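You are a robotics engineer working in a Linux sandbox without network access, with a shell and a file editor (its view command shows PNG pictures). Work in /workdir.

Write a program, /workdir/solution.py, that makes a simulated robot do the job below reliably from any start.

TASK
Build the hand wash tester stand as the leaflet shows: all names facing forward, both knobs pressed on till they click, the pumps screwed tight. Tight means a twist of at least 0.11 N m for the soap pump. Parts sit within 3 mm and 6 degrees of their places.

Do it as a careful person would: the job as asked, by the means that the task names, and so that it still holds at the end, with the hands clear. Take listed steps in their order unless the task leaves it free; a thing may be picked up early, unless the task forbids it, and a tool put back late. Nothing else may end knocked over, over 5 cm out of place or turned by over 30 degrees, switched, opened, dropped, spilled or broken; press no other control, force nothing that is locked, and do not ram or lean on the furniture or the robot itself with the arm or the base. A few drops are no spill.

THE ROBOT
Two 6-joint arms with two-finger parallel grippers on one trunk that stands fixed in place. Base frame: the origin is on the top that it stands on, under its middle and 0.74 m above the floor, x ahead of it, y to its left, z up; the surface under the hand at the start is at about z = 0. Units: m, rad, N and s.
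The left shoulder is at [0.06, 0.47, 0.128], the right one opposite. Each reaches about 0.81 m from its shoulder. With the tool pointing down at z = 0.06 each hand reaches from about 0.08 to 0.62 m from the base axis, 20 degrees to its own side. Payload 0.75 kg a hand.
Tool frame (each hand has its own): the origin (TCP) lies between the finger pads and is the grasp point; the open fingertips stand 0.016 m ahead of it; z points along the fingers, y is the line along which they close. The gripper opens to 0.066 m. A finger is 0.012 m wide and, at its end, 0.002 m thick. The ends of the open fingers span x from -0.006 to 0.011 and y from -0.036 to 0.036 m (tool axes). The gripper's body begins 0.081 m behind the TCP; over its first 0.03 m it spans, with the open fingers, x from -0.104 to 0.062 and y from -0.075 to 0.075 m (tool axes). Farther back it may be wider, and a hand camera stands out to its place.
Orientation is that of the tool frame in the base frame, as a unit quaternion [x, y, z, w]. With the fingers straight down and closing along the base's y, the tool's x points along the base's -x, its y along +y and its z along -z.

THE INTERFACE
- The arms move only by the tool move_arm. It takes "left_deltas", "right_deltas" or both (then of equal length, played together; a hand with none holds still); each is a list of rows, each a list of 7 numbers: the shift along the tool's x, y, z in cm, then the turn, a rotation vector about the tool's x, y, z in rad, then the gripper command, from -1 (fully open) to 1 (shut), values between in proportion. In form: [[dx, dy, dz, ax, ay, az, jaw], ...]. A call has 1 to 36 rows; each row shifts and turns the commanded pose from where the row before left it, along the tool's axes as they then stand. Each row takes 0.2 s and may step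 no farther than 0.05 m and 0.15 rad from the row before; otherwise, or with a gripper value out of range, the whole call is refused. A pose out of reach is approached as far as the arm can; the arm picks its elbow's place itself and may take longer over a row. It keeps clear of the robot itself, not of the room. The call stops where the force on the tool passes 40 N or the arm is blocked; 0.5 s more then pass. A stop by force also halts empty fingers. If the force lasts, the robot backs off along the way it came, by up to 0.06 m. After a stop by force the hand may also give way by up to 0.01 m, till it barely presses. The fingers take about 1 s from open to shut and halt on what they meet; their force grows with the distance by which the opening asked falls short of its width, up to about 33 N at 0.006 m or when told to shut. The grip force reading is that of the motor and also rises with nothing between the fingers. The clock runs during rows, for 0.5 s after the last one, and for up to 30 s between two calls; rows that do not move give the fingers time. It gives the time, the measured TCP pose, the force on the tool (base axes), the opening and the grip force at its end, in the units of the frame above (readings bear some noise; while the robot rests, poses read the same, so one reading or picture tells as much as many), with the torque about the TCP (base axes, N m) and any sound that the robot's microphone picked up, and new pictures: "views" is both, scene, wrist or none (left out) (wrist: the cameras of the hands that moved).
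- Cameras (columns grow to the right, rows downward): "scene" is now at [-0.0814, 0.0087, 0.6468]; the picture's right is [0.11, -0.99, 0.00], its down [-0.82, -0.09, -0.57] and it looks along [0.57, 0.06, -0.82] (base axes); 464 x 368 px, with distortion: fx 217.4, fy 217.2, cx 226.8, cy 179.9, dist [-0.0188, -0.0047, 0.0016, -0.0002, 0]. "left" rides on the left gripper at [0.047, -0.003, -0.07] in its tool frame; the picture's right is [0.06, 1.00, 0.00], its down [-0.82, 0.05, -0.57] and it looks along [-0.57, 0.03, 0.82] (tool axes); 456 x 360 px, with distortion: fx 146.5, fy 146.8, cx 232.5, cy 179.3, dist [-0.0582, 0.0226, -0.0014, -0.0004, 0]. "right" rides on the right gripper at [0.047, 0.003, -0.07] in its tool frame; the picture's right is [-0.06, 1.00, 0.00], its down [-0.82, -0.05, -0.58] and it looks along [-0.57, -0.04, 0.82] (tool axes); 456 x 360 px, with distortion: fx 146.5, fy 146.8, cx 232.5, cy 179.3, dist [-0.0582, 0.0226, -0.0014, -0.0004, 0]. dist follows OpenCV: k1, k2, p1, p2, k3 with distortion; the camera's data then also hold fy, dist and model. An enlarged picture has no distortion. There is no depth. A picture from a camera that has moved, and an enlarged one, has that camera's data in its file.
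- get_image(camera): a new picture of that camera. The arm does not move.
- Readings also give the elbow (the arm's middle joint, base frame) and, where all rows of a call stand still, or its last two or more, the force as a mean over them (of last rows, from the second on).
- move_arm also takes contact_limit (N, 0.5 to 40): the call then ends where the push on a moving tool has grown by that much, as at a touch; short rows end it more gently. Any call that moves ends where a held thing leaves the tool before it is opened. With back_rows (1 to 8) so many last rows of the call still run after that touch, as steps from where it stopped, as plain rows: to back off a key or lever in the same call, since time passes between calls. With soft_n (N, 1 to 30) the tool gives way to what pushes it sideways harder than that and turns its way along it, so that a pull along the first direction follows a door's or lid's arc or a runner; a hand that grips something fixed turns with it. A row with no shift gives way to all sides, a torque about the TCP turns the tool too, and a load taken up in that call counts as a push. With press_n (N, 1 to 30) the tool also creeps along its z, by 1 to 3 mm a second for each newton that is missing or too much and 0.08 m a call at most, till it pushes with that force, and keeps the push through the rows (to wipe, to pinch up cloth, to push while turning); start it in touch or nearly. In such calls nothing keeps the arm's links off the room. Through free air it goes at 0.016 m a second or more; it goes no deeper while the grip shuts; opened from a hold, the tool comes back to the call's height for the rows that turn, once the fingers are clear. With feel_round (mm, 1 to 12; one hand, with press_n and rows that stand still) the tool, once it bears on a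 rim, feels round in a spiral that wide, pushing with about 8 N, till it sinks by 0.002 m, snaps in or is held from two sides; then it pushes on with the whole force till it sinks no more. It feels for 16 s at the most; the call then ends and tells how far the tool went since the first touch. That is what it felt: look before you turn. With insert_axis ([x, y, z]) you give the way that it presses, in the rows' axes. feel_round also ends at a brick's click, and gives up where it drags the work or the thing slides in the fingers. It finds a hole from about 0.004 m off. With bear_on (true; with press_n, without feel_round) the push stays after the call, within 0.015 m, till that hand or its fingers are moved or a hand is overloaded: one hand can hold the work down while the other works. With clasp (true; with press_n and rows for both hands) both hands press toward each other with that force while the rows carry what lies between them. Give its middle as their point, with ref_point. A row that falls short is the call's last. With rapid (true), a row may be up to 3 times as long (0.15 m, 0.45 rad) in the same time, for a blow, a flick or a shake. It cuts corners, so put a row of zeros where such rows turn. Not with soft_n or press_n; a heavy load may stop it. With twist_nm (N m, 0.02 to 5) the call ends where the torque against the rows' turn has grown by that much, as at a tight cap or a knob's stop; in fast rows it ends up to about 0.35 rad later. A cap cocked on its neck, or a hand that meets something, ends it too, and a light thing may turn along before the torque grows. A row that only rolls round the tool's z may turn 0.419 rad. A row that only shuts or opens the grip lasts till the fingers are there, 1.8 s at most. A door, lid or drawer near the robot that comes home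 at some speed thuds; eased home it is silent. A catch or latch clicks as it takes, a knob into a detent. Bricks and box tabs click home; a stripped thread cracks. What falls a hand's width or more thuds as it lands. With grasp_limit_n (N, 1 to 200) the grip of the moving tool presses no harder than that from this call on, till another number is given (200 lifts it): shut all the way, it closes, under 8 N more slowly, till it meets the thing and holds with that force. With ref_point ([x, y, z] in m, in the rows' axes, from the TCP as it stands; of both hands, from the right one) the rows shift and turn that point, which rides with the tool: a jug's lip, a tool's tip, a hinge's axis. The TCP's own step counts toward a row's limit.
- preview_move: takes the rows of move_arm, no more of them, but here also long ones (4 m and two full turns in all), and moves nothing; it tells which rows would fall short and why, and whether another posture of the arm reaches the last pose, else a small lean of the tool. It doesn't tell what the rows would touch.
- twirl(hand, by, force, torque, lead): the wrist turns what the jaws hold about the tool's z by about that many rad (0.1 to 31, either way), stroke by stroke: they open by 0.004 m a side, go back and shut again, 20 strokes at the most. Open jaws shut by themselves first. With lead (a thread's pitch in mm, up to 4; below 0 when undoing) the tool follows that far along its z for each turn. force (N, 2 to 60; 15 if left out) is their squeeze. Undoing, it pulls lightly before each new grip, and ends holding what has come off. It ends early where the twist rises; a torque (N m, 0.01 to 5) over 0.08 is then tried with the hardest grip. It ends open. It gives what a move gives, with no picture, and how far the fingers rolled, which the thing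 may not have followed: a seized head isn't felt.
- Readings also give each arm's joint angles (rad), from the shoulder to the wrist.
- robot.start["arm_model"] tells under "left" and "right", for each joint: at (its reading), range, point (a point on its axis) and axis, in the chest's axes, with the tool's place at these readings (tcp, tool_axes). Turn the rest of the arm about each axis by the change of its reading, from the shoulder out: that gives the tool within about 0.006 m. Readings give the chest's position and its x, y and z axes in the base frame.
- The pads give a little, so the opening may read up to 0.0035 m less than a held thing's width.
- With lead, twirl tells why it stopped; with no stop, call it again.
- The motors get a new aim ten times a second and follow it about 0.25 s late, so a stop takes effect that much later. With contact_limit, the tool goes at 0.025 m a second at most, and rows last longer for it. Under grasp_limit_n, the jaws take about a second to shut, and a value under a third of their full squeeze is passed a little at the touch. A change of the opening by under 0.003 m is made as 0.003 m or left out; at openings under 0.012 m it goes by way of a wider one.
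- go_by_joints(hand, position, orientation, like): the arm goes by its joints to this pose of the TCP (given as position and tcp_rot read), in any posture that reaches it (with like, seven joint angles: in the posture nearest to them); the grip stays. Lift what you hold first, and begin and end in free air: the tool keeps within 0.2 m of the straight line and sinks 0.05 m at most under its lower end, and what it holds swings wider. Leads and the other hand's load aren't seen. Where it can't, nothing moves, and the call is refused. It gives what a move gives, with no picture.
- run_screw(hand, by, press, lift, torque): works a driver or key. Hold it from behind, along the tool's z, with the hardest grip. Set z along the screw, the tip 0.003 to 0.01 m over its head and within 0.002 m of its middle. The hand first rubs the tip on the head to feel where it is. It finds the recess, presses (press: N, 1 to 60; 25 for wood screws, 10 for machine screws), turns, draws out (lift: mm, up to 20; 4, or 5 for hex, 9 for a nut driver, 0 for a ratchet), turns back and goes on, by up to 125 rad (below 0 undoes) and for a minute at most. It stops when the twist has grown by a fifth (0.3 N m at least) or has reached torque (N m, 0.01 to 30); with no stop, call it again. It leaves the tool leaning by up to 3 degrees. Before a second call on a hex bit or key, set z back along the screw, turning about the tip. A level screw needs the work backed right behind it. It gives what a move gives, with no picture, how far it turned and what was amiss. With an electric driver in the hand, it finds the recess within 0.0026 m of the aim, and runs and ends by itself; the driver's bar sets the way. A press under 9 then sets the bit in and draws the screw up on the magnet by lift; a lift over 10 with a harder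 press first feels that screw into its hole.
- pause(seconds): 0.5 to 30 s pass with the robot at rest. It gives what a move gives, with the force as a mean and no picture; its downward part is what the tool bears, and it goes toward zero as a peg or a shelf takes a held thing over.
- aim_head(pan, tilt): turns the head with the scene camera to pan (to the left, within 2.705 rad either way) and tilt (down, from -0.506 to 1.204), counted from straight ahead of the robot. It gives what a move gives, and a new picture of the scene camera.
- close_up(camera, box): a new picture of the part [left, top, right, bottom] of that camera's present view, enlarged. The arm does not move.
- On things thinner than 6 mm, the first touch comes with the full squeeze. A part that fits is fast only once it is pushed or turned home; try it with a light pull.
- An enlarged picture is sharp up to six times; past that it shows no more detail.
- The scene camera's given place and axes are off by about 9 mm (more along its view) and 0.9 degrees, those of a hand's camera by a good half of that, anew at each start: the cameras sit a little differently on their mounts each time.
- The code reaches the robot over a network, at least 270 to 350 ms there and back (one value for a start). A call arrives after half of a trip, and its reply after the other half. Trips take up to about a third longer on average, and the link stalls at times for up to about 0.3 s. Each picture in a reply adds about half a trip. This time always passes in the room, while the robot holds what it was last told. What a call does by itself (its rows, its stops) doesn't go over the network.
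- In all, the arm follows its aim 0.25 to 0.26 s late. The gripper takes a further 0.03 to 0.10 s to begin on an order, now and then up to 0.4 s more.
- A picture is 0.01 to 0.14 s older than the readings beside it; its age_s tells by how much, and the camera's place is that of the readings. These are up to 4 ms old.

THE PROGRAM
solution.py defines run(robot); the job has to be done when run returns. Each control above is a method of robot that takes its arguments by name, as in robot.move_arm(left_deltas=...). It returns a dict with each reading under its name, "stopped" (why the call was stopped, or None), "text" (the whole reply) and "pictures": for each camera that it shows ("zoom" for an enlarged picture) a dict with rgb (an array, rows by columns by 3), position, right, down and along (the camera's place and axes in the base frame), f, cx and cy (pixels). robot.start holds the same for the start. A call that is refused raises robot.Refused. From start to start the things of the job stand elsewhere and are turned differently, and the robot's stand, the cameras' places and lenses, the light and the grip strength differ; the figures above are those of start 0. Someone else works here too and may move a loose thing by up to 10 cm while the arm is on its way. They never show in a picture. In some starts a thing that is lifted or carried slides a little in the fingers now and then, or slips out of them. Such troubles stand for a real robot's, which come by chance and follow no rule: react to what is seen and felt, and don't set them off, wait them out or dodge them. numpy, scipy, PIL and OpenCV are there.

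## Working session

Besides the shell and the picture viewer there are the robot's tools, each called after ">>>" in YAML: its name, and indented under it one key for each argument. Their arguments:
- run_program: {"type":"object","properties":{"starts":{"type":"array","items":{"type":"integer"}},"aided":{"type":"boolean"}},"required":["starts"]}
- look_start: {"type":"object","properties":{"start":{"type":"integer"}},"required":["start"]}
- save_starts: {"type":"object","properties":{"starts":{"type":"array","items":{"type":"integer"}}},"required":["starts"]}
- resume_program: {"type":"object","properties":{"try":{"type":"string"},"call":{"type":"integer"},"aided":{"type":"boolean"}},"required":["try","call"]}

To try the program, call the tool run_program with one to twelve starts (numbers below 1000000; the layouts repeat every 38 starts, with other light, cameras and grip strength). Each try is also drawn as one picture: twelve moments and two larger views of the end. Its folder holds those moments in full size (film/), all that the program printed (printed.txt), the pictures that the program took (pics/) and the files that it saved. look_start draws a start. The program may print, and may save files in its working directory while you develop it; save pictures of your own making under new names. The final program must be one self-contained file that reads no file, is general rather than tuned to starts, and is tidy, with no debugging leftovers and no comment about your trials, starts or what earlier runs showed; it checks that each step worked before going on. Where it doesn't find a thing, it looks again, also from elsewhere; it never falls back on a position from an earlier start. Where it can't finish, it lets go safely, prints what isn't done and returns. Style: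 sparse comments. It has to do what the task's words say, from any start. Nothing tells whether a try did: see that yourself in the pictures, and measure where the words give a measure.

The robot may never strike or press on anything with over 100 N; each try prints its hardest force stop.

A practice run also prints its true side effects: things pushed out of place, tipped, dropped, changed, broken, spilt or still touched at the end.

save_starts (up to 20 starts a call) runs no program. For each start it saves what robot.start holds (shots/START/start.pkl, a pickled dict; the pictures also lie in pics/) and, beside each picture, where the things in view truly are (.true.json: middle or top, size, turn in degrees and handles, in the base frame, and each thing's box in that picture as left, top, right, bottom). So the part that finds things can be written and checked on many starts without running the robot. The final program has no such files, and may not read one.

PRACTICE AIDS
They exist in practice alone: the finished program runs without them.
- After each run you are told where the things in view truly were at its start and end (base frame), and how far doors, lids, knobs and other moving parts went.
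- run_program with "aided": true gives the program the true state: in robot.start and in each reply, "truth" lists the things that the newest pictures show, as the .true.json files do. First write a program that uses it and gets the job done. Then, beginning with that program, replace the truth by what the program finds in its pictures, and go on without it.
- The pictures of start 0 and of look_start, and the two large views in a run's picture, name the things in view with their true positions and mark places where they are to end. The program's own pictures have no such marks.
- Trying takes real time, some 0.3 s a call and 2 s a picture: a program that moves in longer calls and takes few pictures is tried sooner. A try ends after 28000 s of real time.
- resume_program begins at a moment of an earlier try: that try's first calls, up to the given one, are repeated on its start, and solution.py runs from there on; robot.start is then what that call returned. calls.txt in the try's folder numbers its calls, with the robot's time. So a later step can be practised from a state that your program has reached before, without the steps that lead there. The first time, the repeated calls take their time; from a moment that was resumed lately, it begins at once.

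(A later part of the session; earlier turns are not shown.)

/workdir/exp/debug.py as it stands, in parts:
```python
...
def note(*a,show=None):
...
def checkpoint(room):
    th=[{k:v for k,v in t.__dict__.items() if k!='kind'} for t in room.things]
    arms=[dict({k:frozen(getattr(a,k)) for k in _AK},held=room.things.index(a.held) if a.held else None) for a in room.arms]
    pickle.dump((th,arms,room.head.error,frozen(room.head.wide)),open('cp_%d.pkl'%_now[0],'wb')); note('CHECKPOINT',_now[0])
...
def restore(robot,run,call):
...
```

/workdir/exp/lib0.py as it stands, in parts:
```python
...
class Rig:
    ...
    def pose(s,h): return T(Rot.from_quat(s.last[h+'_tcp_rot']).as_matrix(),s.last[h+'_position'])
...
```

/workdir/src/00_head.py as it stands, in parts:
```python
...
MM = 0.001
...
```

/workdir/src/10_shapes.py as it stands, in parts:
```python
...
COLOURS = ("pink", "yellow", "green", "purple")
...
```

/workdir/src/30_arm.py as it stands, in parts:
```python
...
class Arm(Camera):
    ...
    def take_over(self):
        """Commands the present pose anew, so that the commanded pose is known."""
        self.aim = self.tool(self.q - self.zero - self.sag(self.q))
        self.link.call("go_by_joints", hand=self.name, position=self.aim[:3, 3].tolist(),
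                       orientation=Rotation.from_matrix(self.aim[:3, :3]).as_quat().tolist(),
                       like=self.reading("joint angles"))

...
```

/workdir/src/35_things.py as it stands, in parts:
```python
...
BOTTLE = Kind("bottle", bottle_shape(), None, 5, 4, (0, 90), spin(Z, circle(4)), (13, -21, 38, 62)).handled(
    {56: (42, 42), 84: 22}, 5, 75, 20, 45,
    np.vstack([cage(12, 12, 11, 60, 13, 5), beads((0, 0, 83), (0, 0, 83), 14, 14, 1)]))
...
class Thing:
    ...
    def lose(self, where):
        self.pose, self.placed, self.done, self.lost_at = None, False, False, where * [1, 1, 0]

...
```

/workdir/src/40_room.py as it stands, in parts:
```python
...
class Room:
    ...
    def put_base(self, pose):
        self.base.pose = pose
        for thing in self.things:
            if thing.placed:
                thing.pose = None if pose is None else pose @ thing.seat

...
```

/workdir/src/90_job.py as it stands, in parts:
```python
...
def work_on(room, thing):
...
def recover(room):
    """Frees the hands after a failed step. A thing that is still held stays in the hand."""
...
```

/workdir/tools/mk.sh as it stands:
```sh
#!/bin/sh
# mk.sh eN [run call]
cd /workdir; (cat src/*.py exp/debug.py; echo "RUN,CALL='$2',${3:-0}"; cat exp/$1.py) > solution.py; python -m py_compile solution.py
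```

View /workdir/view/a.png

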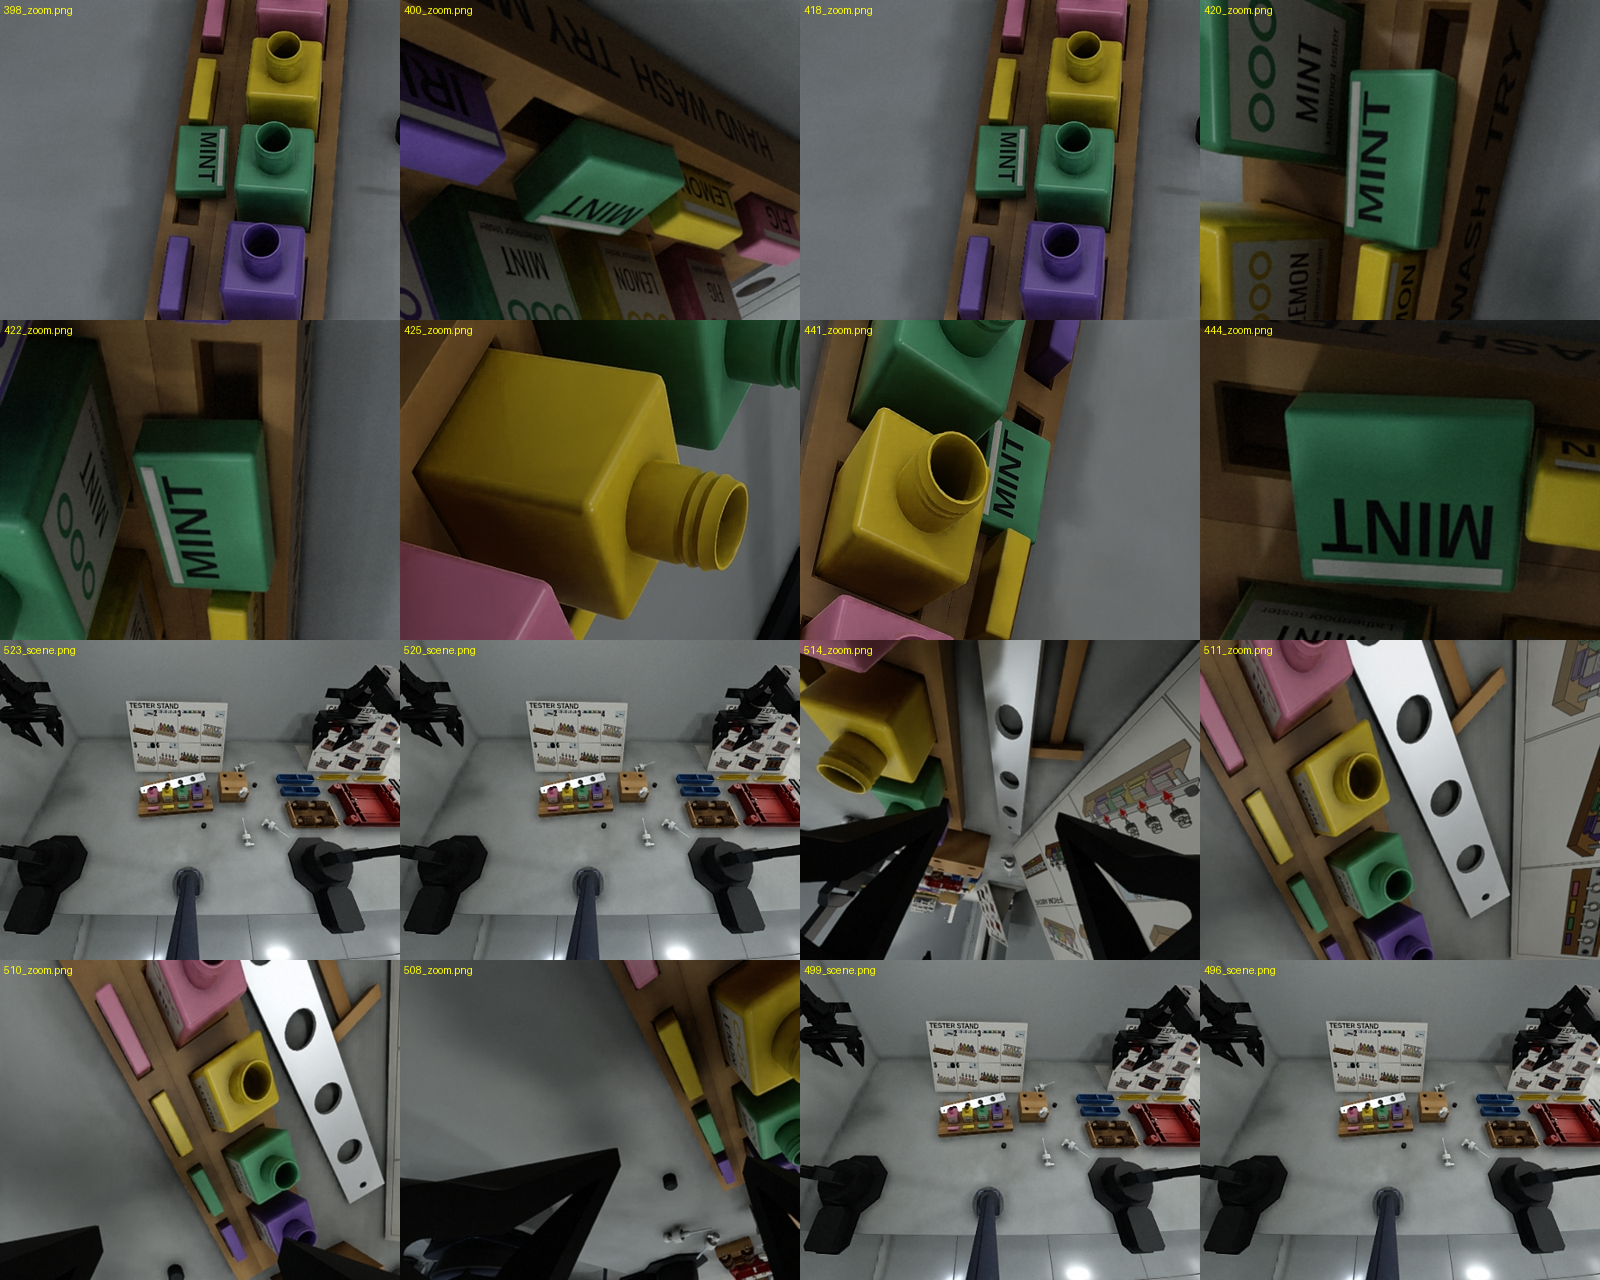

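```bash
cd /workdir
cat exp/e15.py; cat exp/debug.py; cat tools/cp.py; grep -n -i -B1 -A3 "left the tool" runs/050_start503/calls.txt | head; sed -n 1,3p runs/050_start503/calls.txt; python - <<'E'
import glob,os
for s in (503,513):
    L=open(f'runs/050_start{s}/calls.txt').read().splitlines()
    print(s,[ (l.split()[0],l.split()[3][:7]) for l in L[(205 if s==503 else 318):(262 if s==503 else 372)]])
E
```

```text
def run(robot):
    room = restore(robot, RUN, CALL); room.link.clicks = 2
    for t, x in zip(room.all(KNOB), POST_X): t.seat = seat(x, ROW_Y, BAR_Z + BAR_THICKNESS)
    for t in room.things:
        if t.kind in (BOTTLE, TILE, BAR, KNOB): t.placed = t.done = True
    room.put_base(room.base.pose)
    for arm in room.arms: arm.take_over()
    P = min([t for t in room.all(PUMP) if t.pose is not None], key=lambda t: norm(t.middle[:2] - (0.14, -0.203)))
    P.lose(np.array([0.34, -0.04, 0]))
    for k in range(9):
        try:
            work_on(room, P)
            if P.placed: break
        except Failed as f:
            note('FAILED', str(f), P.pose, P.nozzle, P.crooked); print(f); P.failures += 1; recover(room)
    checkpoint(room)
import pickle, time, os
np.set_printoptions(precision=2,suppress=True,linewidth=220)
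U6=np.array([MM]*3+[DEG]*3)
LOG=[]; _out=open('debug.txt','w'); _now=[0,0]; TRUTH={}; _n=[0]; _t0=time.time()
def note(*a,show=None):
    tag=''
    if show:
        _n[0]+=1; tag='#%d'%_n[0]; im=(np.clip(show[0].view.rgb/2,0,1)**0.7*255).astype(np.uint8)
        for si in show:
            if not len(getattr(si,'points',[])): continue
            uv=si.pixels(si.points); good=getattr(si,'good',[])
            if len(good)!=len(uv): good=np.ones(len(uv),bool)
            for p,g in zip(uv,good): cv2.circle(im,tuple(int(x) for x in np.clip(p*16,-1e5,1e5)),9,(0,255,0) if g else (255,0,0),-1,cv2.LINE_AA,4)
        cv2.putText(im,tag+' '+' '.join(x for x in a if isinstance(x,str)),(2,12),0,.45,(255,255,0))
        os.makedirs('fits',exist_ok=True); si=show[0]; v=si.view
        if hasattr(v,'raw'): pickle.dump(dict(a=a,raw=dict(v.raw,rgb=cv2.imencode('.png',v.raw['rgb'])[1]),pose=v.pose,tool=getattr(v,'tool',None),fingers=[(x.corners,p) for x,p in v.fingers],tone=si.tone_name,guess=si.thing.__dict__,screens=[(x.corners,p) for x,p in si.screens],truth=TRUTH.get('now')),open('fits/%03d.pkl'%_n[0],'wb'))
        cv2.imwrite('fits/%03d.jpg'%_n[0],im[...,::-1],[1,93])
    print('[%d %.0fs]'%tuple(_now)+tag,*[round(float(x),3) if isinstance(x,(float,np.floating)) else x for x in a],file=_out,flush=True)
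_call=Link.call
def _logged(self,name,**k):
    _now[0]+=1
    r=_call(self,name,**k); _now[1]=self.state['time_s']
    if 'truth' in r: TRUTH['now']=r['truth']; TRUTH.setdefault('all',{}).update({(t['name'],*t['centre']):t for t in r['truth']})
    extra=[l for l in r['text'].split('\n') if not l.startswith(('left_','right_','chest','head pan','time_s','left joints allow','right joints allow')) and 'times; it has' not in l and l.strip()]
    if extra and name not in('get_image','go_by_joints','aim_head'): note('   >>',name,{a:b for a,b in k.items() if 'deltas' not in a and a!='insert_axis'},' | '.join(extra).replace('; the commanded pose is now the measured one','.').replace('it sank and bears again, or is held from two sides','SANK').replace(' tool went since the first touch',''))
    return r
Link.call=_logged
def frozen(x):
    if isinstance(x,View): return dict(x.__dict__,rgb=x.rgb.astype(np.float16),fingers=[(s.corners,p) for s,p in x.fingers],maps={},raw=None)
    return type(x)(frozen(y) for y in x) if isinstance(x,(list,tuple)) else x
def dump(room):
    pickle.dump(dict(log=frozen(LOG),truth=list(TRUTH.get('all',{}).values()),things=[(t.name,t.pose,t.evidence) for t in room.things]),open('log.pkl','wb'))
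    note('real time',time.time()-_t0,'cpu',time.process_time())
_AK=('zero','mount','nominal_mount','aim','jaw','bias','grasp','wide','origin')
def checkpoint(room):
    th=[{k:v for k,v in t.__dict__.items() if k!='kind'} for t in room.things]
    arms=[dict({k:frozen(getattr(a,k)) for k in _AK},held=room.things.index(a.held) if a.held else None) for a in room.arms]
    pickle.dump((th,arms,room.head.error,frozen(room.head.wide)),open('cp_%d.pkl'%_now[0],'wb')); note('CHECKPOINT',_now[0])
def thawed(d):
    v=View.__new__(View); v.__dict__.update(d); v.rgb=v.rgb.astype(np.float32); v.fingers=[(Solid(c),p) for c,p in d['fingers']]; v.maps={}; return v
def restore(robot,run,call):
    th,arms,err,wide=pickle.load(open('/workdir/runs/%s/cp_%d.pkl'%(run,call),'rb'))
    class R: start=pickle.load(open('/workdir/shots/4/start.pkl','rb'))
    room=Room(R); room.link.robot=robot; room.link.state=robot.start; _now[0]=call
    room.link.call('pause',seconds=.5); room.unseen=[]; room.ready=True
    for t,d in zip(room.things,th): t.__dict__.update(d)
    for a,d in zip(room.arms,arms): a.__dict__.update(d); a.wide=thawed(d['wide']); a.held=None if d['held'] is None else room.things[d['held']]
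    room.head.error,room.head.wide=err,thawed(wide)
    return room
def pump_truth(room,t):
    if 'now' not in TRUTH: return ''
    r=room.link.call('get_image',camera='scene')
    x=min([x for x in r['truth'] if 'pump' in x['name']],key=lambda x:norm(np.array(x['centre'])-t.middle)); return x['centre'],x['yaw'],x['tilt']
def finale(room):
    checkpoint(room)
    if room.base.pose is not None:
        v=room.head.shoot(carry(room.base.pose,cage(160,55,0,140,0,2)[:,:3]),0); cv2.imwrite('end.png',v.raw['rgb'][...,::-1])
    note('END real',time.time()-_t0,'cpu',time.process_time())
# offline: room from a checkpoint, views from pics
exec(open('/workdir/tools/dev.py').read())
import os,json; os.makedirs('/tmp/w',exist_ok=True); os.chdir('/tmp/w'); exec(open('/workdir/exp/debug.py').read())
class Dummy:
    start=pickle.load(open('/workdir/shots/4/start.pkl','rb')); Refused=KeyError
    def pause(**k): return Dummy.start
def room_at(run,call): return restore(Dummy,run,call)
def pic(run,name):
    f='/workdir/runs/%s/pics/%s'%(run,name); d=json.load(open(f+'.json')); d['rgb']=cv2.imread(f+'.png')[...,::-1]; return View(d)
def logged(run,n,shape):
    d=pickle.load(open('/workdir/runs/%s/fits/%03d.pkl'%(run,n),'rb')); v=View(dict(d['raw'],rgb=cv2.imdecode(d['raw']['rgb'],1))); v.pose=d['pose']; v.tool=d['tool']; v.fingers=[(Solid(c),p) for c,p in d['fingers']]
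    g=Guess(np.eye(4)); g.__dict__.update(d['guess']); s=Sight(v,shape,d['tone'],g,screens=[(Solid(c),p) for c,p in d['screens']]); s.truth=d['truth']; s.a=d['a']; return s
def spot_case(run,name,cp):
    d=pickle.load(open('/workdir/runs/%s/spot_%s.pkl'%(run,name),'rb')); room=room_at(run,int(min(glob.glob('/workdir/runs/%s/cp_*'%run)).split('cp_')[1][:-4]))
    room.things=[t for t in make_things() if t.name in [x['name'] for x in d['things']]]; room.base=room.things[0]
    for t,x in zip(room.things,d['things']): t.__dict__.update(x); t.rest=next((r for r in t.kind.rests if np.allclose(r,t.rest)),t.rest)
    vs=[]
    for x in d['views']:
        v=View(dict(x['raw'],rgb=cv2.imdecode(x['raw']['rgb'],1))); v.pose=x['pose']; v.fingers=[(Solid(c),p) for c,p in x['fingers']]; vs.append(v)
    return room,room.things[d['i']],vs
1 0.9 s go_by_joints
2 1.9 s go_by_joints
3 5.2 s move_arm
503 [('206', 'move_ar'), ('207', 'go_by_j'), ('208', 'move_ar'), ('209', 'move_ar'), ('210', 'move_ar'), ('211', 'get_ima'), ('212', 'close_u'), ('213', 'move_ar'), ('214', 'get_ima'), ('215', 'close_u'), ('216', 'move_ar'), ('217', 'close_u'), ('218', 'move_ar'), ('219', 'get_ima'), ('220', 'move_ar'), ('221', 'close_u'), ('222', 'move_ar'), ('223', 'close_u'), ('224', 'move_ar'), ('225', 'move_ar'), ('226', 'move_ar'), ('227', 'move_ar'), ('228', 'get_ima'), ('229', 'move_ar'), ('230', 'move_ar'), ('231', 'get_ima'), ('232', 'move_ar'), ('233', 'get_ima'), ('234', 'move_ar'), ('235', 'move_ar'), ('236', 'go_by_j'), ('237', 'move_ar'), ('238', 'move_ar'), ('239', 'move_ar'), ('240', 'get_ima'), ('241', 'close_u'), ('242', 'move_ar'), ('243', 'get_ima'), ('244', 'close_u'), ('245', 'move_ar'), ('246', 'close_u'), ('247', 'move_ar'), ('248', 'get_ima'), ('249', 'move_ar'), ('250', 'close_u'),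 ('251', 'move_ar'), ('252', 'close_u'), ('253', 'move_ar'), ('254', 'move_ar'), ('255', 'move_ar'), ('256', 'move_ar'), ('257', 'get_ima'), ('258', 'move_ar'), ('259', 'go_by_j'), ('260', 'move_ar'), ('261', 'move_ar'), ('262', 'move_ar')]
513 [('319', 'move_ar'), ('320', 'close_u'), ('321', 'move_ar'), ('322', 'move_ar'), ('323', 'move_ar'), ('324', 'move_ar'), ('325', 'get_ima'), ('326', 'move_ar'), ('327', 'go_by_j'), ('328', 'move_ar'), ('329', 'move_ar'), ('330', 'go_by_j'), ('331', 'move_ar'), ('332', 'get_ima'), ('333', 'close_u'), ('334', 'close_u'), ('335', 'close_u'), ('336', 'close_u'), ('337', 'close_u'), ('338', 'close_u'), ('339', 'close_u'), ('340', 'move_ar'), ('341', 'close_u'), ('342', 'move_ar'), ('343', 'move_ar'), ('344', 'close_u'), ('345', 'move_ar'), ('346', 'close_u'), ('347', 'close_u'), ('348', 'move_ar'), ('349', 'move_ar'), ('350', 'close_u'), ('351', 'go_by_j'), ('352', 'move_ar'), ('353', 'move_ar'), ('354', 'go_by_j'), ('355', 'move_ar'), ('356', 'get_ima'), ('357', 'go_by_j'), ('358', 'go_by_j'), ('359', 'get_ima'), ('360', 'close_u'), ('361', 'close_u'), ('362', 'close_u'), ('363', 'close_u'), ('364', 'close_u'), ('365', 'close_u'), ('366', 'close_u'), ('367', 'move_ar'), ('368', 'close_u'), ('369', 'move_ar'), ('370', 'move_ar'), ('371', 'close_u'), ('372', 'move_ar')]
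```

```bash
cd /workdir && tools/mk.sh e14; sed -n 258,268p runs/050_start503/calls.txt; sed -n '/^def bar_shape/,/^def bottle_shape/p;/^def rest_shape/,/^$/p;/^def base_shape/,/^$/p;/^def tile_shape/,/^$/p;/^def pump_shape/,/^$/p' src/10_shapes.py | head -70; grep -n "class Solid" -A32 src/10_shapes.py
```

```text
258 663.7 s move_arm
259 664.7 s go_by_joints
260 666.1 s move_arm
261 668.0 s move_arm
262 669.8 s move_arm
263 670.8 s go_by_joints
264 675.5 s move_arm
265 675.8 s get_image
266 676.5 s close_up
267 677.0 s close_up
268 677.4 s close_up
def base_shape():
    shape = Shape(5).box((-152, -50, 0), (152, 50, BASE_TOP))
    for x in POCKET_X:
        shape.recess(np.array([x, ROW_Y, BASE_TOP - 0.5]), 43.7, 43.7)
        shape.recess(np.array([x, SLOT_Y, BASE_TOP - 0.5]), 45.7, 13.7)
    for x in POST_X:
        shape.drum(6, BASE_TOP, BAR_Z, at=(x, ROW_Y), rims=(), sides=False)
        shape.drum(3, BAR_Z, PIN_TOP, at=(x, ROW_Y), rims=(), sides=False)
    return shape

def tile_shape():
    return Shape(2).box((-22, -6, 0), (22, 6, 30), 1.5)

def bar_shape():
    shape = Shape(3).box((-150, -20, 0), (150, 20, BAR_THICKNESS))
    for x in POCKET_X + POST_X:
        shape.ring(np.array([x, 0, BAR_THICKNESS]), 12.3 if x in POCKET_X else 3.5, 1, -1)
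    return shape


def rest_shape():
def rest_shape():
    shape = Shape(4).box((-53, -6, 0), (53, 6, 8))
    shape = Shape(4).box((-53, -6, 0), (53, 6, 8))
    return shape.box((-65, -33, 0), (-53, 33, REST_TOP)).box((53, -33, 0), (65, 33, REST_TOP))
    return shape.box((-65, -33, 0), (-53, 33, REST_TOP)).box((53, -33, 0), (65, 33, REST_TOP))



def knob_shape():
    top = Shape(4).drum(10, 15, 18, 7, rims=(1,), sides=False)  # few samples, as glare may wipe out this rim
    return Shape(1.5).drum(10, 0, 15).join(top, np.eye(4))


@lru_cache(None)
def pump_shape(nozzle=None):
def pump_shape(nozzle=None):
    """A pump from its collar's lower rim, with the nozzle turned by so many rad from the front."""
    """A pump from its collar's lower rim, with the nozzle turned by so many rad from the front."""
    shape = Shape(1.8).drum(15, 0, 17, radius=0.8).ring(0 * Z, 12, -1, -1)
    shape = Shape(1.8).drum(15, 0, 17, radius=0.8).ring(0 * Z, 12, -1, -1)
    shape.drum(4.5, 17, 29, rims=()).drum(11, 29, 41.3, radius=2.4)
    shape.drum(4.5, 17, 29, rims=()).drum(11, 29, 41.3, radius=2.4)
    shape.drum(5.5, -13, 0, rims=()).drum(2.2, -22, -13, 5.5, rims=())
    shape.drum(5.5, -13, 0, rims=()).drum(2.2, -22, -13, 5.5, rims=())
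    shape.join(Shape(4).drum(2, -62.5, -22, rims=()).drum(0.9, -66, -62.5, 2, rims=(-1,), sides=False), np.eye(4))
    shape.join(Shape(4).drum(2, -62.5, -22, rims=()).drum(0.9, -66, -62.5, 2, rims=(-1,), sides=False), np.eye(4))
    if nozzle is not None:
    if nozzle is not None:
        shape.join(Shape(1.5).box((-4, -26, 33.5), (4, -9, 40.5), 1.5), spin(Z, nozzle))
        shape.join(Shape(1.5).box((-4, -26, 33.5), (4, -9, 40.5), 1.5), spin(Z, nozzle))
    return shape
    return shape



def holder_shape():
    return Shape(4).box((-55.5, -55.5, 0), (55.5, 55.5, HOLDER_TOP))


def leaflet_shape():
    shape = Shape(8).join(Shape(8).box((0, -212.5, 0), (2, 212.5, 303)), spin(Y, 30.3 * DEG))
    shape.solids.append(Solid([(x, y, z) for y in (-0.2, 0.2) for x, z in ((0.01, 0), (0.15, 0.24), (0.23, 0))]))
    return shape


def finger_shape(side):
    """A finger, from its tip's inner face. Only the edges that the hand's camera sees are sampled."""
    shape, mirror, facing = Shape(2), np.array([1, side, 1]), unit(np.array([47, 0, -80.0]))
    for a, b, out in (((9.05, -0.4, 15.9), (16.25, 15.5, -20), X + side * Y),
3:class Solid:
4-    """A convex body."""
5-
6-    def __init__(self, corners):
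7-        self.corners = np.asarray(corners, float)
8-        self.planes = np.unique(ConvexHull(self.corners).equations.round(6), axis=0)
9-        self.centre = self.corners.mean(0)
10-        self.radius = norm(self.corners - self.centre, axis=1).max()
11-
12-    def gap(self, points):
13-        """About how far the points lie outside."""
14-        normals = self.planes[:, :3]
15-        heights = points @ normals.T + self.planes[:, 3]
16-        first = heights.max(1)
17-        second = (heights - first[:, None] * normals[heights.argmax(1)] @ normals.T).max(1)
18-        return np.where(first > 0, np.hypot(first, second), first)
19-
20-    def hides(self, points, eye, grown=0.0):
21-        start = points @ self.planes[:, :3].T + self.planes[:, 3] - grown
22-        slope = (eye - points) @ self.planes[:, :3].T + 1e-12
23-        t = -start / slope
24-        return np.where(slope < 0, t, 0).max(1) < np.minimum(np.where(slope > 0, t, 1).min(1), 1)
25-
26-
27-def block(low, high):
28-    return Solid(list(itertools.product(*zip(low, high))))
29-
30-
31-class Shape:
32-    """Solids and sampled edges of a thing. Sizes are given in mm."""
33-
34-    def __init__(self, step):
35-        self.step = step
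```

>>> run_program:
  starts: [503,513]
  aided: true

```text
start 503: the program ran to its end; ended at 229 s after 70 calls; force stops 0; side effects: none; picture: runs/051_start503/film.png
truly, at the start (base frame, m): tester base middle [0.241, 0.015, 0.048], turned 175.0 degrees; pink tester bottle middle [0.506, 0.394, 0.047], turned -93.0 degrees; pink scent tile middle [0.246, 0.355, 0.015], turned 159.0 degrees; yellow tester bottle middle [0.359, 0.204, 0.047], turned -15.0 degrees; yellow scent tile middle [0.523, 0.264, 0.015], turned 40.0 degrees; green tester bottle middle [0.284, 0.218, 0.047], turned -94.0 degrees; green scent tile middle [0.176, 0.15, 0.015], turned 1.0 degrees; purple tester bottle middle [0.157, 0.355, 0.047], turned -55.0 degrees; purple scent tile middle [0.265, 0.119, 0.015], turned 76.0 degrees; locking bar middle [0.453, 0.002, 0.015], turned -91.0 degrees; soap pump middle [0.153, -0.274, 0.019], turned 80.0 degrees; soap pump middle [0.47, -0.197, 0.019], turned 107.0 degrees; soap pump middle [0.215, -0.126, 0.019], turned -51.0 degrees; soap pump middle [0.519, -0.294, 0.019], turned 45.0 degrees; locking knob middle [0.265, -0.084, 0.009], turned 125.0 degrees; locking knob middle [0.105, -0.132, 0.009], turned 12.0 degrees
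truly, at the end (base frame, m): tester base middle [0.241, 0.015, 0.048], turned 175.0 degrees; pink tester bottle middle [0.506, 0.394, 0.047], turned -93.0 degrees; pink scent tile middle [0.246, 0.355, 0.015], turned 159.0 degrees; yellow tester bottle middle [0.359, 0.204, 0.047], turned -15.0 degrees; yellow scent tile middle [0.523, 0.264, 0.015], turned 40.0 degrees; green tester bottle middle [0.284, 0.218, 0.047], turned -94.0 degrees; green scent tile middle [0.176, 0.15, 0.015], turned 1.0 degrees; purple tester bottle middle [0.157, 0.355, 0.047], turned -55.0 degrees; purple scent tile middle [0.265, 0.119, 0.015], turned 76.0 degrees; locking bar middle [0.453, 0.002, 0.015], turned -91.0 degrees; soap pump middle [0.153, -0.274, 0.019], turned 80.0 degrees; soap pump middle [0.47, -0.197, 0.019], turned 107.0 degrees; soap pump middle [0.215, -0.126, 0.019], turned -51.0 degrees; soap pump middle [0.519, -0.294, 0.019], turned 45.0 degrees; locking knob middle [0.265, -0.084, 0.009], turned 125.0 degrees; locking knob middle [0.105, -0.132, 0.009], turned 12.0 degrees

start 513: the program ran to its end; ended at 236 s after 70 calls; force stops 0; side effects: none; picture: runs/051_start513/film.png
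truly, at the start (base frame, m): tester base middle [0.31, 0.059, 0.048], turned -84.0 degrees; pink tester bottle middle [0.637, 0.342, 0.047], turned 87.0 degrees; pink scent tile middle [0.099, 0.086, 0.015], turned 67.0 degrees; yellow tester bottle middle [0.151, 0.301, 0.047], turned 174.0 degrees; yellow scent tile middle [0.094, 0.168, 0.015], turned -30.0 degrees; green tester bottle middle [0.386, 0.286, 0.047], turned 102.0 degrees; green scent tile middle [0.233, 0.372, 0.015], turned 137.0 degrees; purple tester bottle middle [0.219, 0.288, 0.047], turned 128.0 degrees; purple scent tile middle [0.522, 0.431, 0.015], turned -33.0 degrees; locking bar middle [0.435, 0.051, 0.015], turned -89.0 degrees; soap pump middle [0.182, -0.22, 0.019], turned -133.0 degrees; soap pump middle [0.314, -0.205, 0.061], turned -145.0 degrees; soap pump middle [0.189, -0.337, 0.019], turned 84.0 degrees; soap pump middle [0.52, -0.272, 0.019], turned 151.0 degrees; locking knob middle [0.209, -0.057, 0.009], turned -103.0 degrees; locking knob middle [0.414, -0.301, 0.009], turned 131.0 degrees
truly, at the end (base frame, m): tester base middle [0.31, 0.059, 0.048], turned -84.0 degrees; pink tester bottle middle [0.637, 0.342, 0.047], turned 87.0 degrees; pink scent tile middle [0.099, 0.086, 0.015], turned 67.0 degrees; yellow tester bottle middle [0.151, 0.301, 0.047], turned 174.0 degrees; yellow scent tile middle [0.094, 0.168, 0.015], turned -30.0 degrees; green tester bottle middle [0.386, 0.286, 0.047], turned 102.0 degrees; green scent tile middle [0.233, 0.372, 0.015], turned 137.0 degrees; purple tester bottle middle [0.219, 0.288, 0.047], turned 128.0 degrees; purple scent tile middle [0.522, 0.431, 0.015], turned -33.0 degrees; locking bar middle [0.435, 0.051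, 0.015], turned -89.0 degrees; soap pump middle [0.182, -0.22, 0.019], turned -133.0 degrees; soap pump middle [0.314, -0.205, 0.061], turned -145.0 degrees; soap pump middle [0.189, -0.337, 0.019], turned 84.0 degrees; soap pump middle [0.52, -0.272, 0.019], turned 151.0 degrees; locking knob middle [0.209, -0.057, 0.009], turned -103.0 degrees; locking knob middle [0.414, -0.301, 0.009], turned 131.0 degrees
```

```bash
cd /workdir && ls runs/051_start503/cp_* runs/051_start513/cp_*; cat > exp/e18.py <<'E'
# bench: resume a failed try after its drop.  mk.sh e18 <calibration run> <cp>
CASES = {'503': ('green tile', (0.22, 0.05, 0), ['pink tile', 'yellow tile']), '513': ('bar', (0.40, 0.07, 0), [c + ' tile' for c in COLOURS])}
def run(robot):
    room = restore(robot, RUN, CALL)
    name, where, tiles = CASES[RUN[-3:]]
    for t in room.things:
        if t.kind is BOTTLE or t.name in tiles: t.placed = t.done = True
    room.put_base(room.base.pose)
    for arm in room.arms: arm.take_over()
    P = next(t for t in room.things if t.name == name)
    P.lose(np.array(where))
    for k in range(ROUNDS):
        try:
            work_on(room, P)
            if P.done: break
        except Failed as f:
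            note('FAILED', str(f), None if P.pose is None else (P.middle / MM, P.pose[:3, :3].ravel()), P.crooked, P.evidence); print(f); P.failures += 1; recover(room)
    checkpoint(room)
ROUNDS = 6
E
tools/mk.sh e18 051_start503 70
```

```text
runs/051_start503/cp_70.pkl
runs/051_start513/cp_70.pkl
```

>>> resume_program:
  try: "050_start503"
  call: 263
  aided: true

```text
start 503: the program ran to its end; ended at 781 s after 45 calls; force stops 0; side effects: none; picture: runs/052_start503/film.png
truly, at the start (base frame, m): tester base middle [0.241, 0.015, 0.048], turned 175.0 degrees; pink tester bottle middle [0.506, 0.394, 0.047], turned -93.0 degrees; pink scent tile middle [0.246, 0.355, 0.015], turned 159.0 degrees; yellow tester bottle middle [0.359, 0.204, 0.047], turned -15.0 degrees; yellow scent tile middle [0.523, 0.264, 0.015], turned 40.0 degrees; green tester bottle middle [0.284, 0.218, 0.047], turned -94.0 degrees; green scent tile middle [0.176, 0.15, 0.015], turned 1.0 degrees; purple tester bottle middle [0.157, 0.355, 0.047], turned -55.0 degrees; purple scent tile middle [0.265, 0.119, 0.015], turned 76.0 degrees; locking bar middle [0.453, 0.002, 0.015], turned -91.0 degrees; soap pump middle [0.153, -0.274, 0.019], turned 80.0 degrees; soap pump middle [0.47, -0.197, 0.019], turned 107.0 degrees; soap pump middle [0.215, -0.126, 0.019], turned -51.0 degrees; soap pump middle [0.519, -0.294, 0.019], turned 45.0 degrees; locking knob middle [0.265, -0.084, 0.009], turned 125.0 degrees; locking knob middle [0.105, -0.132, 0.009], turned 12.0 degrees
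truly, at the end (base frame, m): tester base middle [0.241, 0.015, 0.048], turned 175.0 degrees; pink tester bottle middle [0.329, -0.008, 0.055], turned 175.0 degrees; pink scent tile middle [0.334, 0.042, 0.031], turned 175.0 degrees; yellow tester bottle middle [0.269, -0.004, 0.055], turned 175.0 degrees; yellow scent tile middle [0.274, 0.047, 0.031], turned 175.0 degrees; green tester bottle middle [0.21, 0.001, 0.055], turned 175.0 degrees; green scent tile middle [0.229, 0.046, 0.034], turned 180.0 degrees; purple tester bottle middle [0.15, 0.006, 0.055], turned 175.0 degrees; purple scent tile middle [0.265, 0.119, 0.015], turned 76.0 degrees; locking bar middle [0.453, 0.002, 0.015], turned -91.0 degrees; soap pump middle [0.153, -0.274, 0.019], turned 80.0 degrees; soap pump middle [0.47, -0.197, 0.019], turned 107.0 degrees; soap pump middle [0.215, -0.126, 0.019], turned -51.0 degrees; soap pump middle [0.519, -0.294, 0.019], turned 45.0 degrees; locking knob middle [0.265, -0.084, 0.009], turned 125.0 degrees; locking knob middle [0.105, -0.132, 0.009], turned 12.0 degrees
no hand can move the green tile
no hand can move the green tile
no hand can move the green tile
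no hand can move the green tile
no hand can move the green tile
no hand can move the green tile
```

```bash
cd /workdir; cut -c1-200 runs/052_start503/debug.txt | grep -v face | head -40; ls runs/052_start503/cp_*; tools/mk.sh e18 051_start513 70
```

```text
[75 679s]#1 base 0.851 457 [ 0.11 -1.33  0.93 -0.04  0.03  0.18] [0.56 0.2  1.   0.28 0.28 0.13]
[81 679s] spot green tile [(1.0, 1), (1.0, 1), (1.0, 1)]
[82 679s]#2 measure green tile 1.0 0.511 [ 0.32  0.23 -0.64  0.77 -0.24  0.25]
[84 707s] decided green tile False [0.46, 0.46, 0.46, 0.54] [227.27  44.14  31.73] [ 0. -0.  1.]
[84 707s]#3 measure green tile 0.742 0.505 [-0.43 -0.66 -0.7  -0.01 -0.02  0.27]
[84 707s] CHECKPOINT 84
[87 721s]#4 measure green tile 0.857 0.531 [-1.67  6.6   0.27 -0.02 -0.    0.13]
[87 721s] FAILED no hand can move the green tile (array([225.17,  50.09,  31.3 ]), array([ 1.  ,  0.01, -0.  , -0.01,  1.  ,  0.  ,  0.  , -0.  ,  1.  ])) False [1.5 0.  0.  0. ]
[91 730s]#5 base 0.864 419 [ 0.01 -0.17  0.16 -0.02  0.01  0.02] [0.57 0.21 1.   0.28 0.27 0.14]
[91 730s] CHECKPOINT 91
[91 730s] FAILED no hand can move the green tile (array([225.17,  50.09,  31.3 ]), array([ 1.  ,  0.01, -0.  , -0.01,  1.  ,  0.  ,  0.  , -0.  ,  1.  ])) False [1.5 0.  0.  0. ]
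[94 733s]#6 base 0.862 418 [-0.01 -0.03 -0.01 -0.02 -0.    0.01] [0.57 0.21 1.   0.28 0.28 0.14]
[94 733s] CHECKPOINT 94
[94 733s] FAILED no hand can move the green tile None False [1.5 0.  0.  0. ]
[97 737s]#7 base 0.847 426 [ 0.03 -0.15 -0.15  0.02 -0.03  0.02] [0.57 0.21 1.   0.28 0.27 0.13]
[103 737s] spot green tile [(1.0, 1), (0.89, 0), (1.0, 1)]
[104 737s]#8 measure green tile 1.0 0.511 [ 0.31  0.24 -0.71  0.77 -0.05  0.28]
[106 764s] decided green tile True [0.8, 0.8, 0.8, 0.8] [222.41  44.38  34.35] [ 0.01  1.   -0.  ]
[106 764s]#9 measure green tile 0.907 0.467 [-0.85 -0.02 -0.06  1.81 -3.29 -1.57]
[106 764s] CHECKPOINT 106
[106 764s] FAILED no hand can move the green tile (array([221.57,  44.36,  34.29]), array([-1.  ,  0.07, -0.04,  0.04,  0.03, -1.  , -0.07, -1.  , -0.04])) True [1.5 0.  0.  0. ]
[110 775s]#10 base 0.862 418 [-0.    0.09  0.12 -0.02  0.02 -0.02] [0.57 0.21 1.   0.28 0.28 0.14]
[110 775s] CHECKPOINT 110
[110 775s] FAILED no hand can move the green tile (array([221.57,  44.36,  34.29]), array([-1.  ,  0.07, -0.04,  0.04,  0.03, -1.  , -0.07, -1.  , -0.04])) True [1.5 0.  0.  0. ]
[113 778s]#11 base 0.87 422 [-0.04  0.06 -0.05  0.01  0.   -0.  ] [0.57 0.21 1.   0.28 0.28 0.14]
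[113 778s] CHECKPOINT 113
[113 778s] FAILED no hand can move the green tile None True [1.5 0.  0.  0. ]
[115 781s] CHECKPOINT 115
runs/052_start503/cp_106.pkl
runs/052_start503/cp_110.pkl
runs/052_start503/cp_113.pkl
runs/052_start503/cp_115.pkl
runs/052_start503/cp_84.pkl
runs/052_start503/cp_91.pkl
runs/052_start503/cp_94.pkl
```

>>> resume_program:
  try: "050_start513"
  call: 331
  aided: true

```text
start 513: the program ran to its end; ended at 1012 s after 68 calls; force stops 0; side effects: none; picture: runs/053_start513/film.png
truly, at the start (base frame, m): tester base middle [0.31, 0.059, 0.048], turned -84.0 degrees; pink tester bottle middle [0.637, 0.342, 0.047], turned 87.0 degrees; pink scent tile middle [0.099, 0.086, 0.015], turned 67.0 degrees; yellow tester bottle middle [0.151, 0.301, 0.047], turned 174.0 degrees; yellow scent tile middle [0.094, 0.168, 0.015], turned -30.0 degrees; green tester bottle middle [0.386, 0.286, 0.047], turned 102.0 degrees; green scent tile middle [0.233, 0.372, 0.015], turned 137.0 degrees; purple tester bottle middle [0.219, 0.288, 0.047], turned 128.0 degrees; purple scent tile middle [0.522, 0.431, 0.015], turned -33.0 degrees; locking bar middle [0.435, 0.051, 0.015], turned -89.0 degrees; soap pump middle [0.182, -0.22, 0.019], turned -133.0 degrees; soap pump middle [0.314, -0.205, 0.061], turned -145.0 degrees; soap pump middle [0.189, -0.337, 0.019], turned 84.0 degrees; soap pump middle [0.52, -0.272, 0.019], turned 151.0 degrees; locking knob middle [0.209, -0.057, 0.009], turned -103.0 degrees; locking knob middle [0.414, -0.301, 0.009], turned 131.0 degrees
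truly, at the end (base frame, m): tester base middle [0.31, 0.059, 0.048], turned -84.0 degrees; pink tester bottle middle [0.317, 0.15, 0.055], turned -84.0 degrees; pink scent tile middle [0.266, 0.145, 0.031], turned -84.0 degrees; yellow tester bottle middle [0.323, 0.091, 0.055], turned -84.0 degrees; yellow scent tile middle [0.272, 0.085, 0.031], turned -84.0 degrees; green tester bottle middle [0.33, 0.031, 0.055], turned -84.0 degrees; green scent tile middle [0.279, 0.025, 0.031], turned -83.0 degrees; purple tester bottle middle [0.336, -0.029, 0.055], turned -84.0 degrees; purple scent tile middle [0.285, -0.034, 0.031], turned -84.0 degrees; locking bar middle [0.326, 0.06, 0.082], turned -84.0 degrees; soap pump middle [0.182, -0.22, 0.019], turned -133.0 degrees; soap pump middle [0.314, -0.205, 0.061], turned -145.0 degrees; soap pump middle [0.189, -0.337, 0.019], turned 84.0 degrees; soap pump middle [0.52, -0.272, 0.019], turned 151.0 degrees; locking knob middle [0.209, -0.057, 0.009], turned -103.0 degrees; locking knob middle [0.414, -0.301, 0.009], turned 131.0 degrees
no hand can move the bar
no hand can move the bar
no hand can move the bar
the fingers missed the bar
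```

```bash
cd /workdir && cp bak/final_050.py solution.py && wc -l solution.py src/*.py
```

```text
  2362 solution.py
   101 src/00_head.py
   212 src/10_shapes.py
   267 src/20_vision.py
   237 src/30_arm.py
   151 src/35_things.py
   147 src/40_room.py
   112 src/50_calibration.py
   453 src/60_search.py
   155 src/70_plan.py
   285 src/80_handling.py
   173 src/85_screwing.py
   102 src/90_job.py
  4757 total
```

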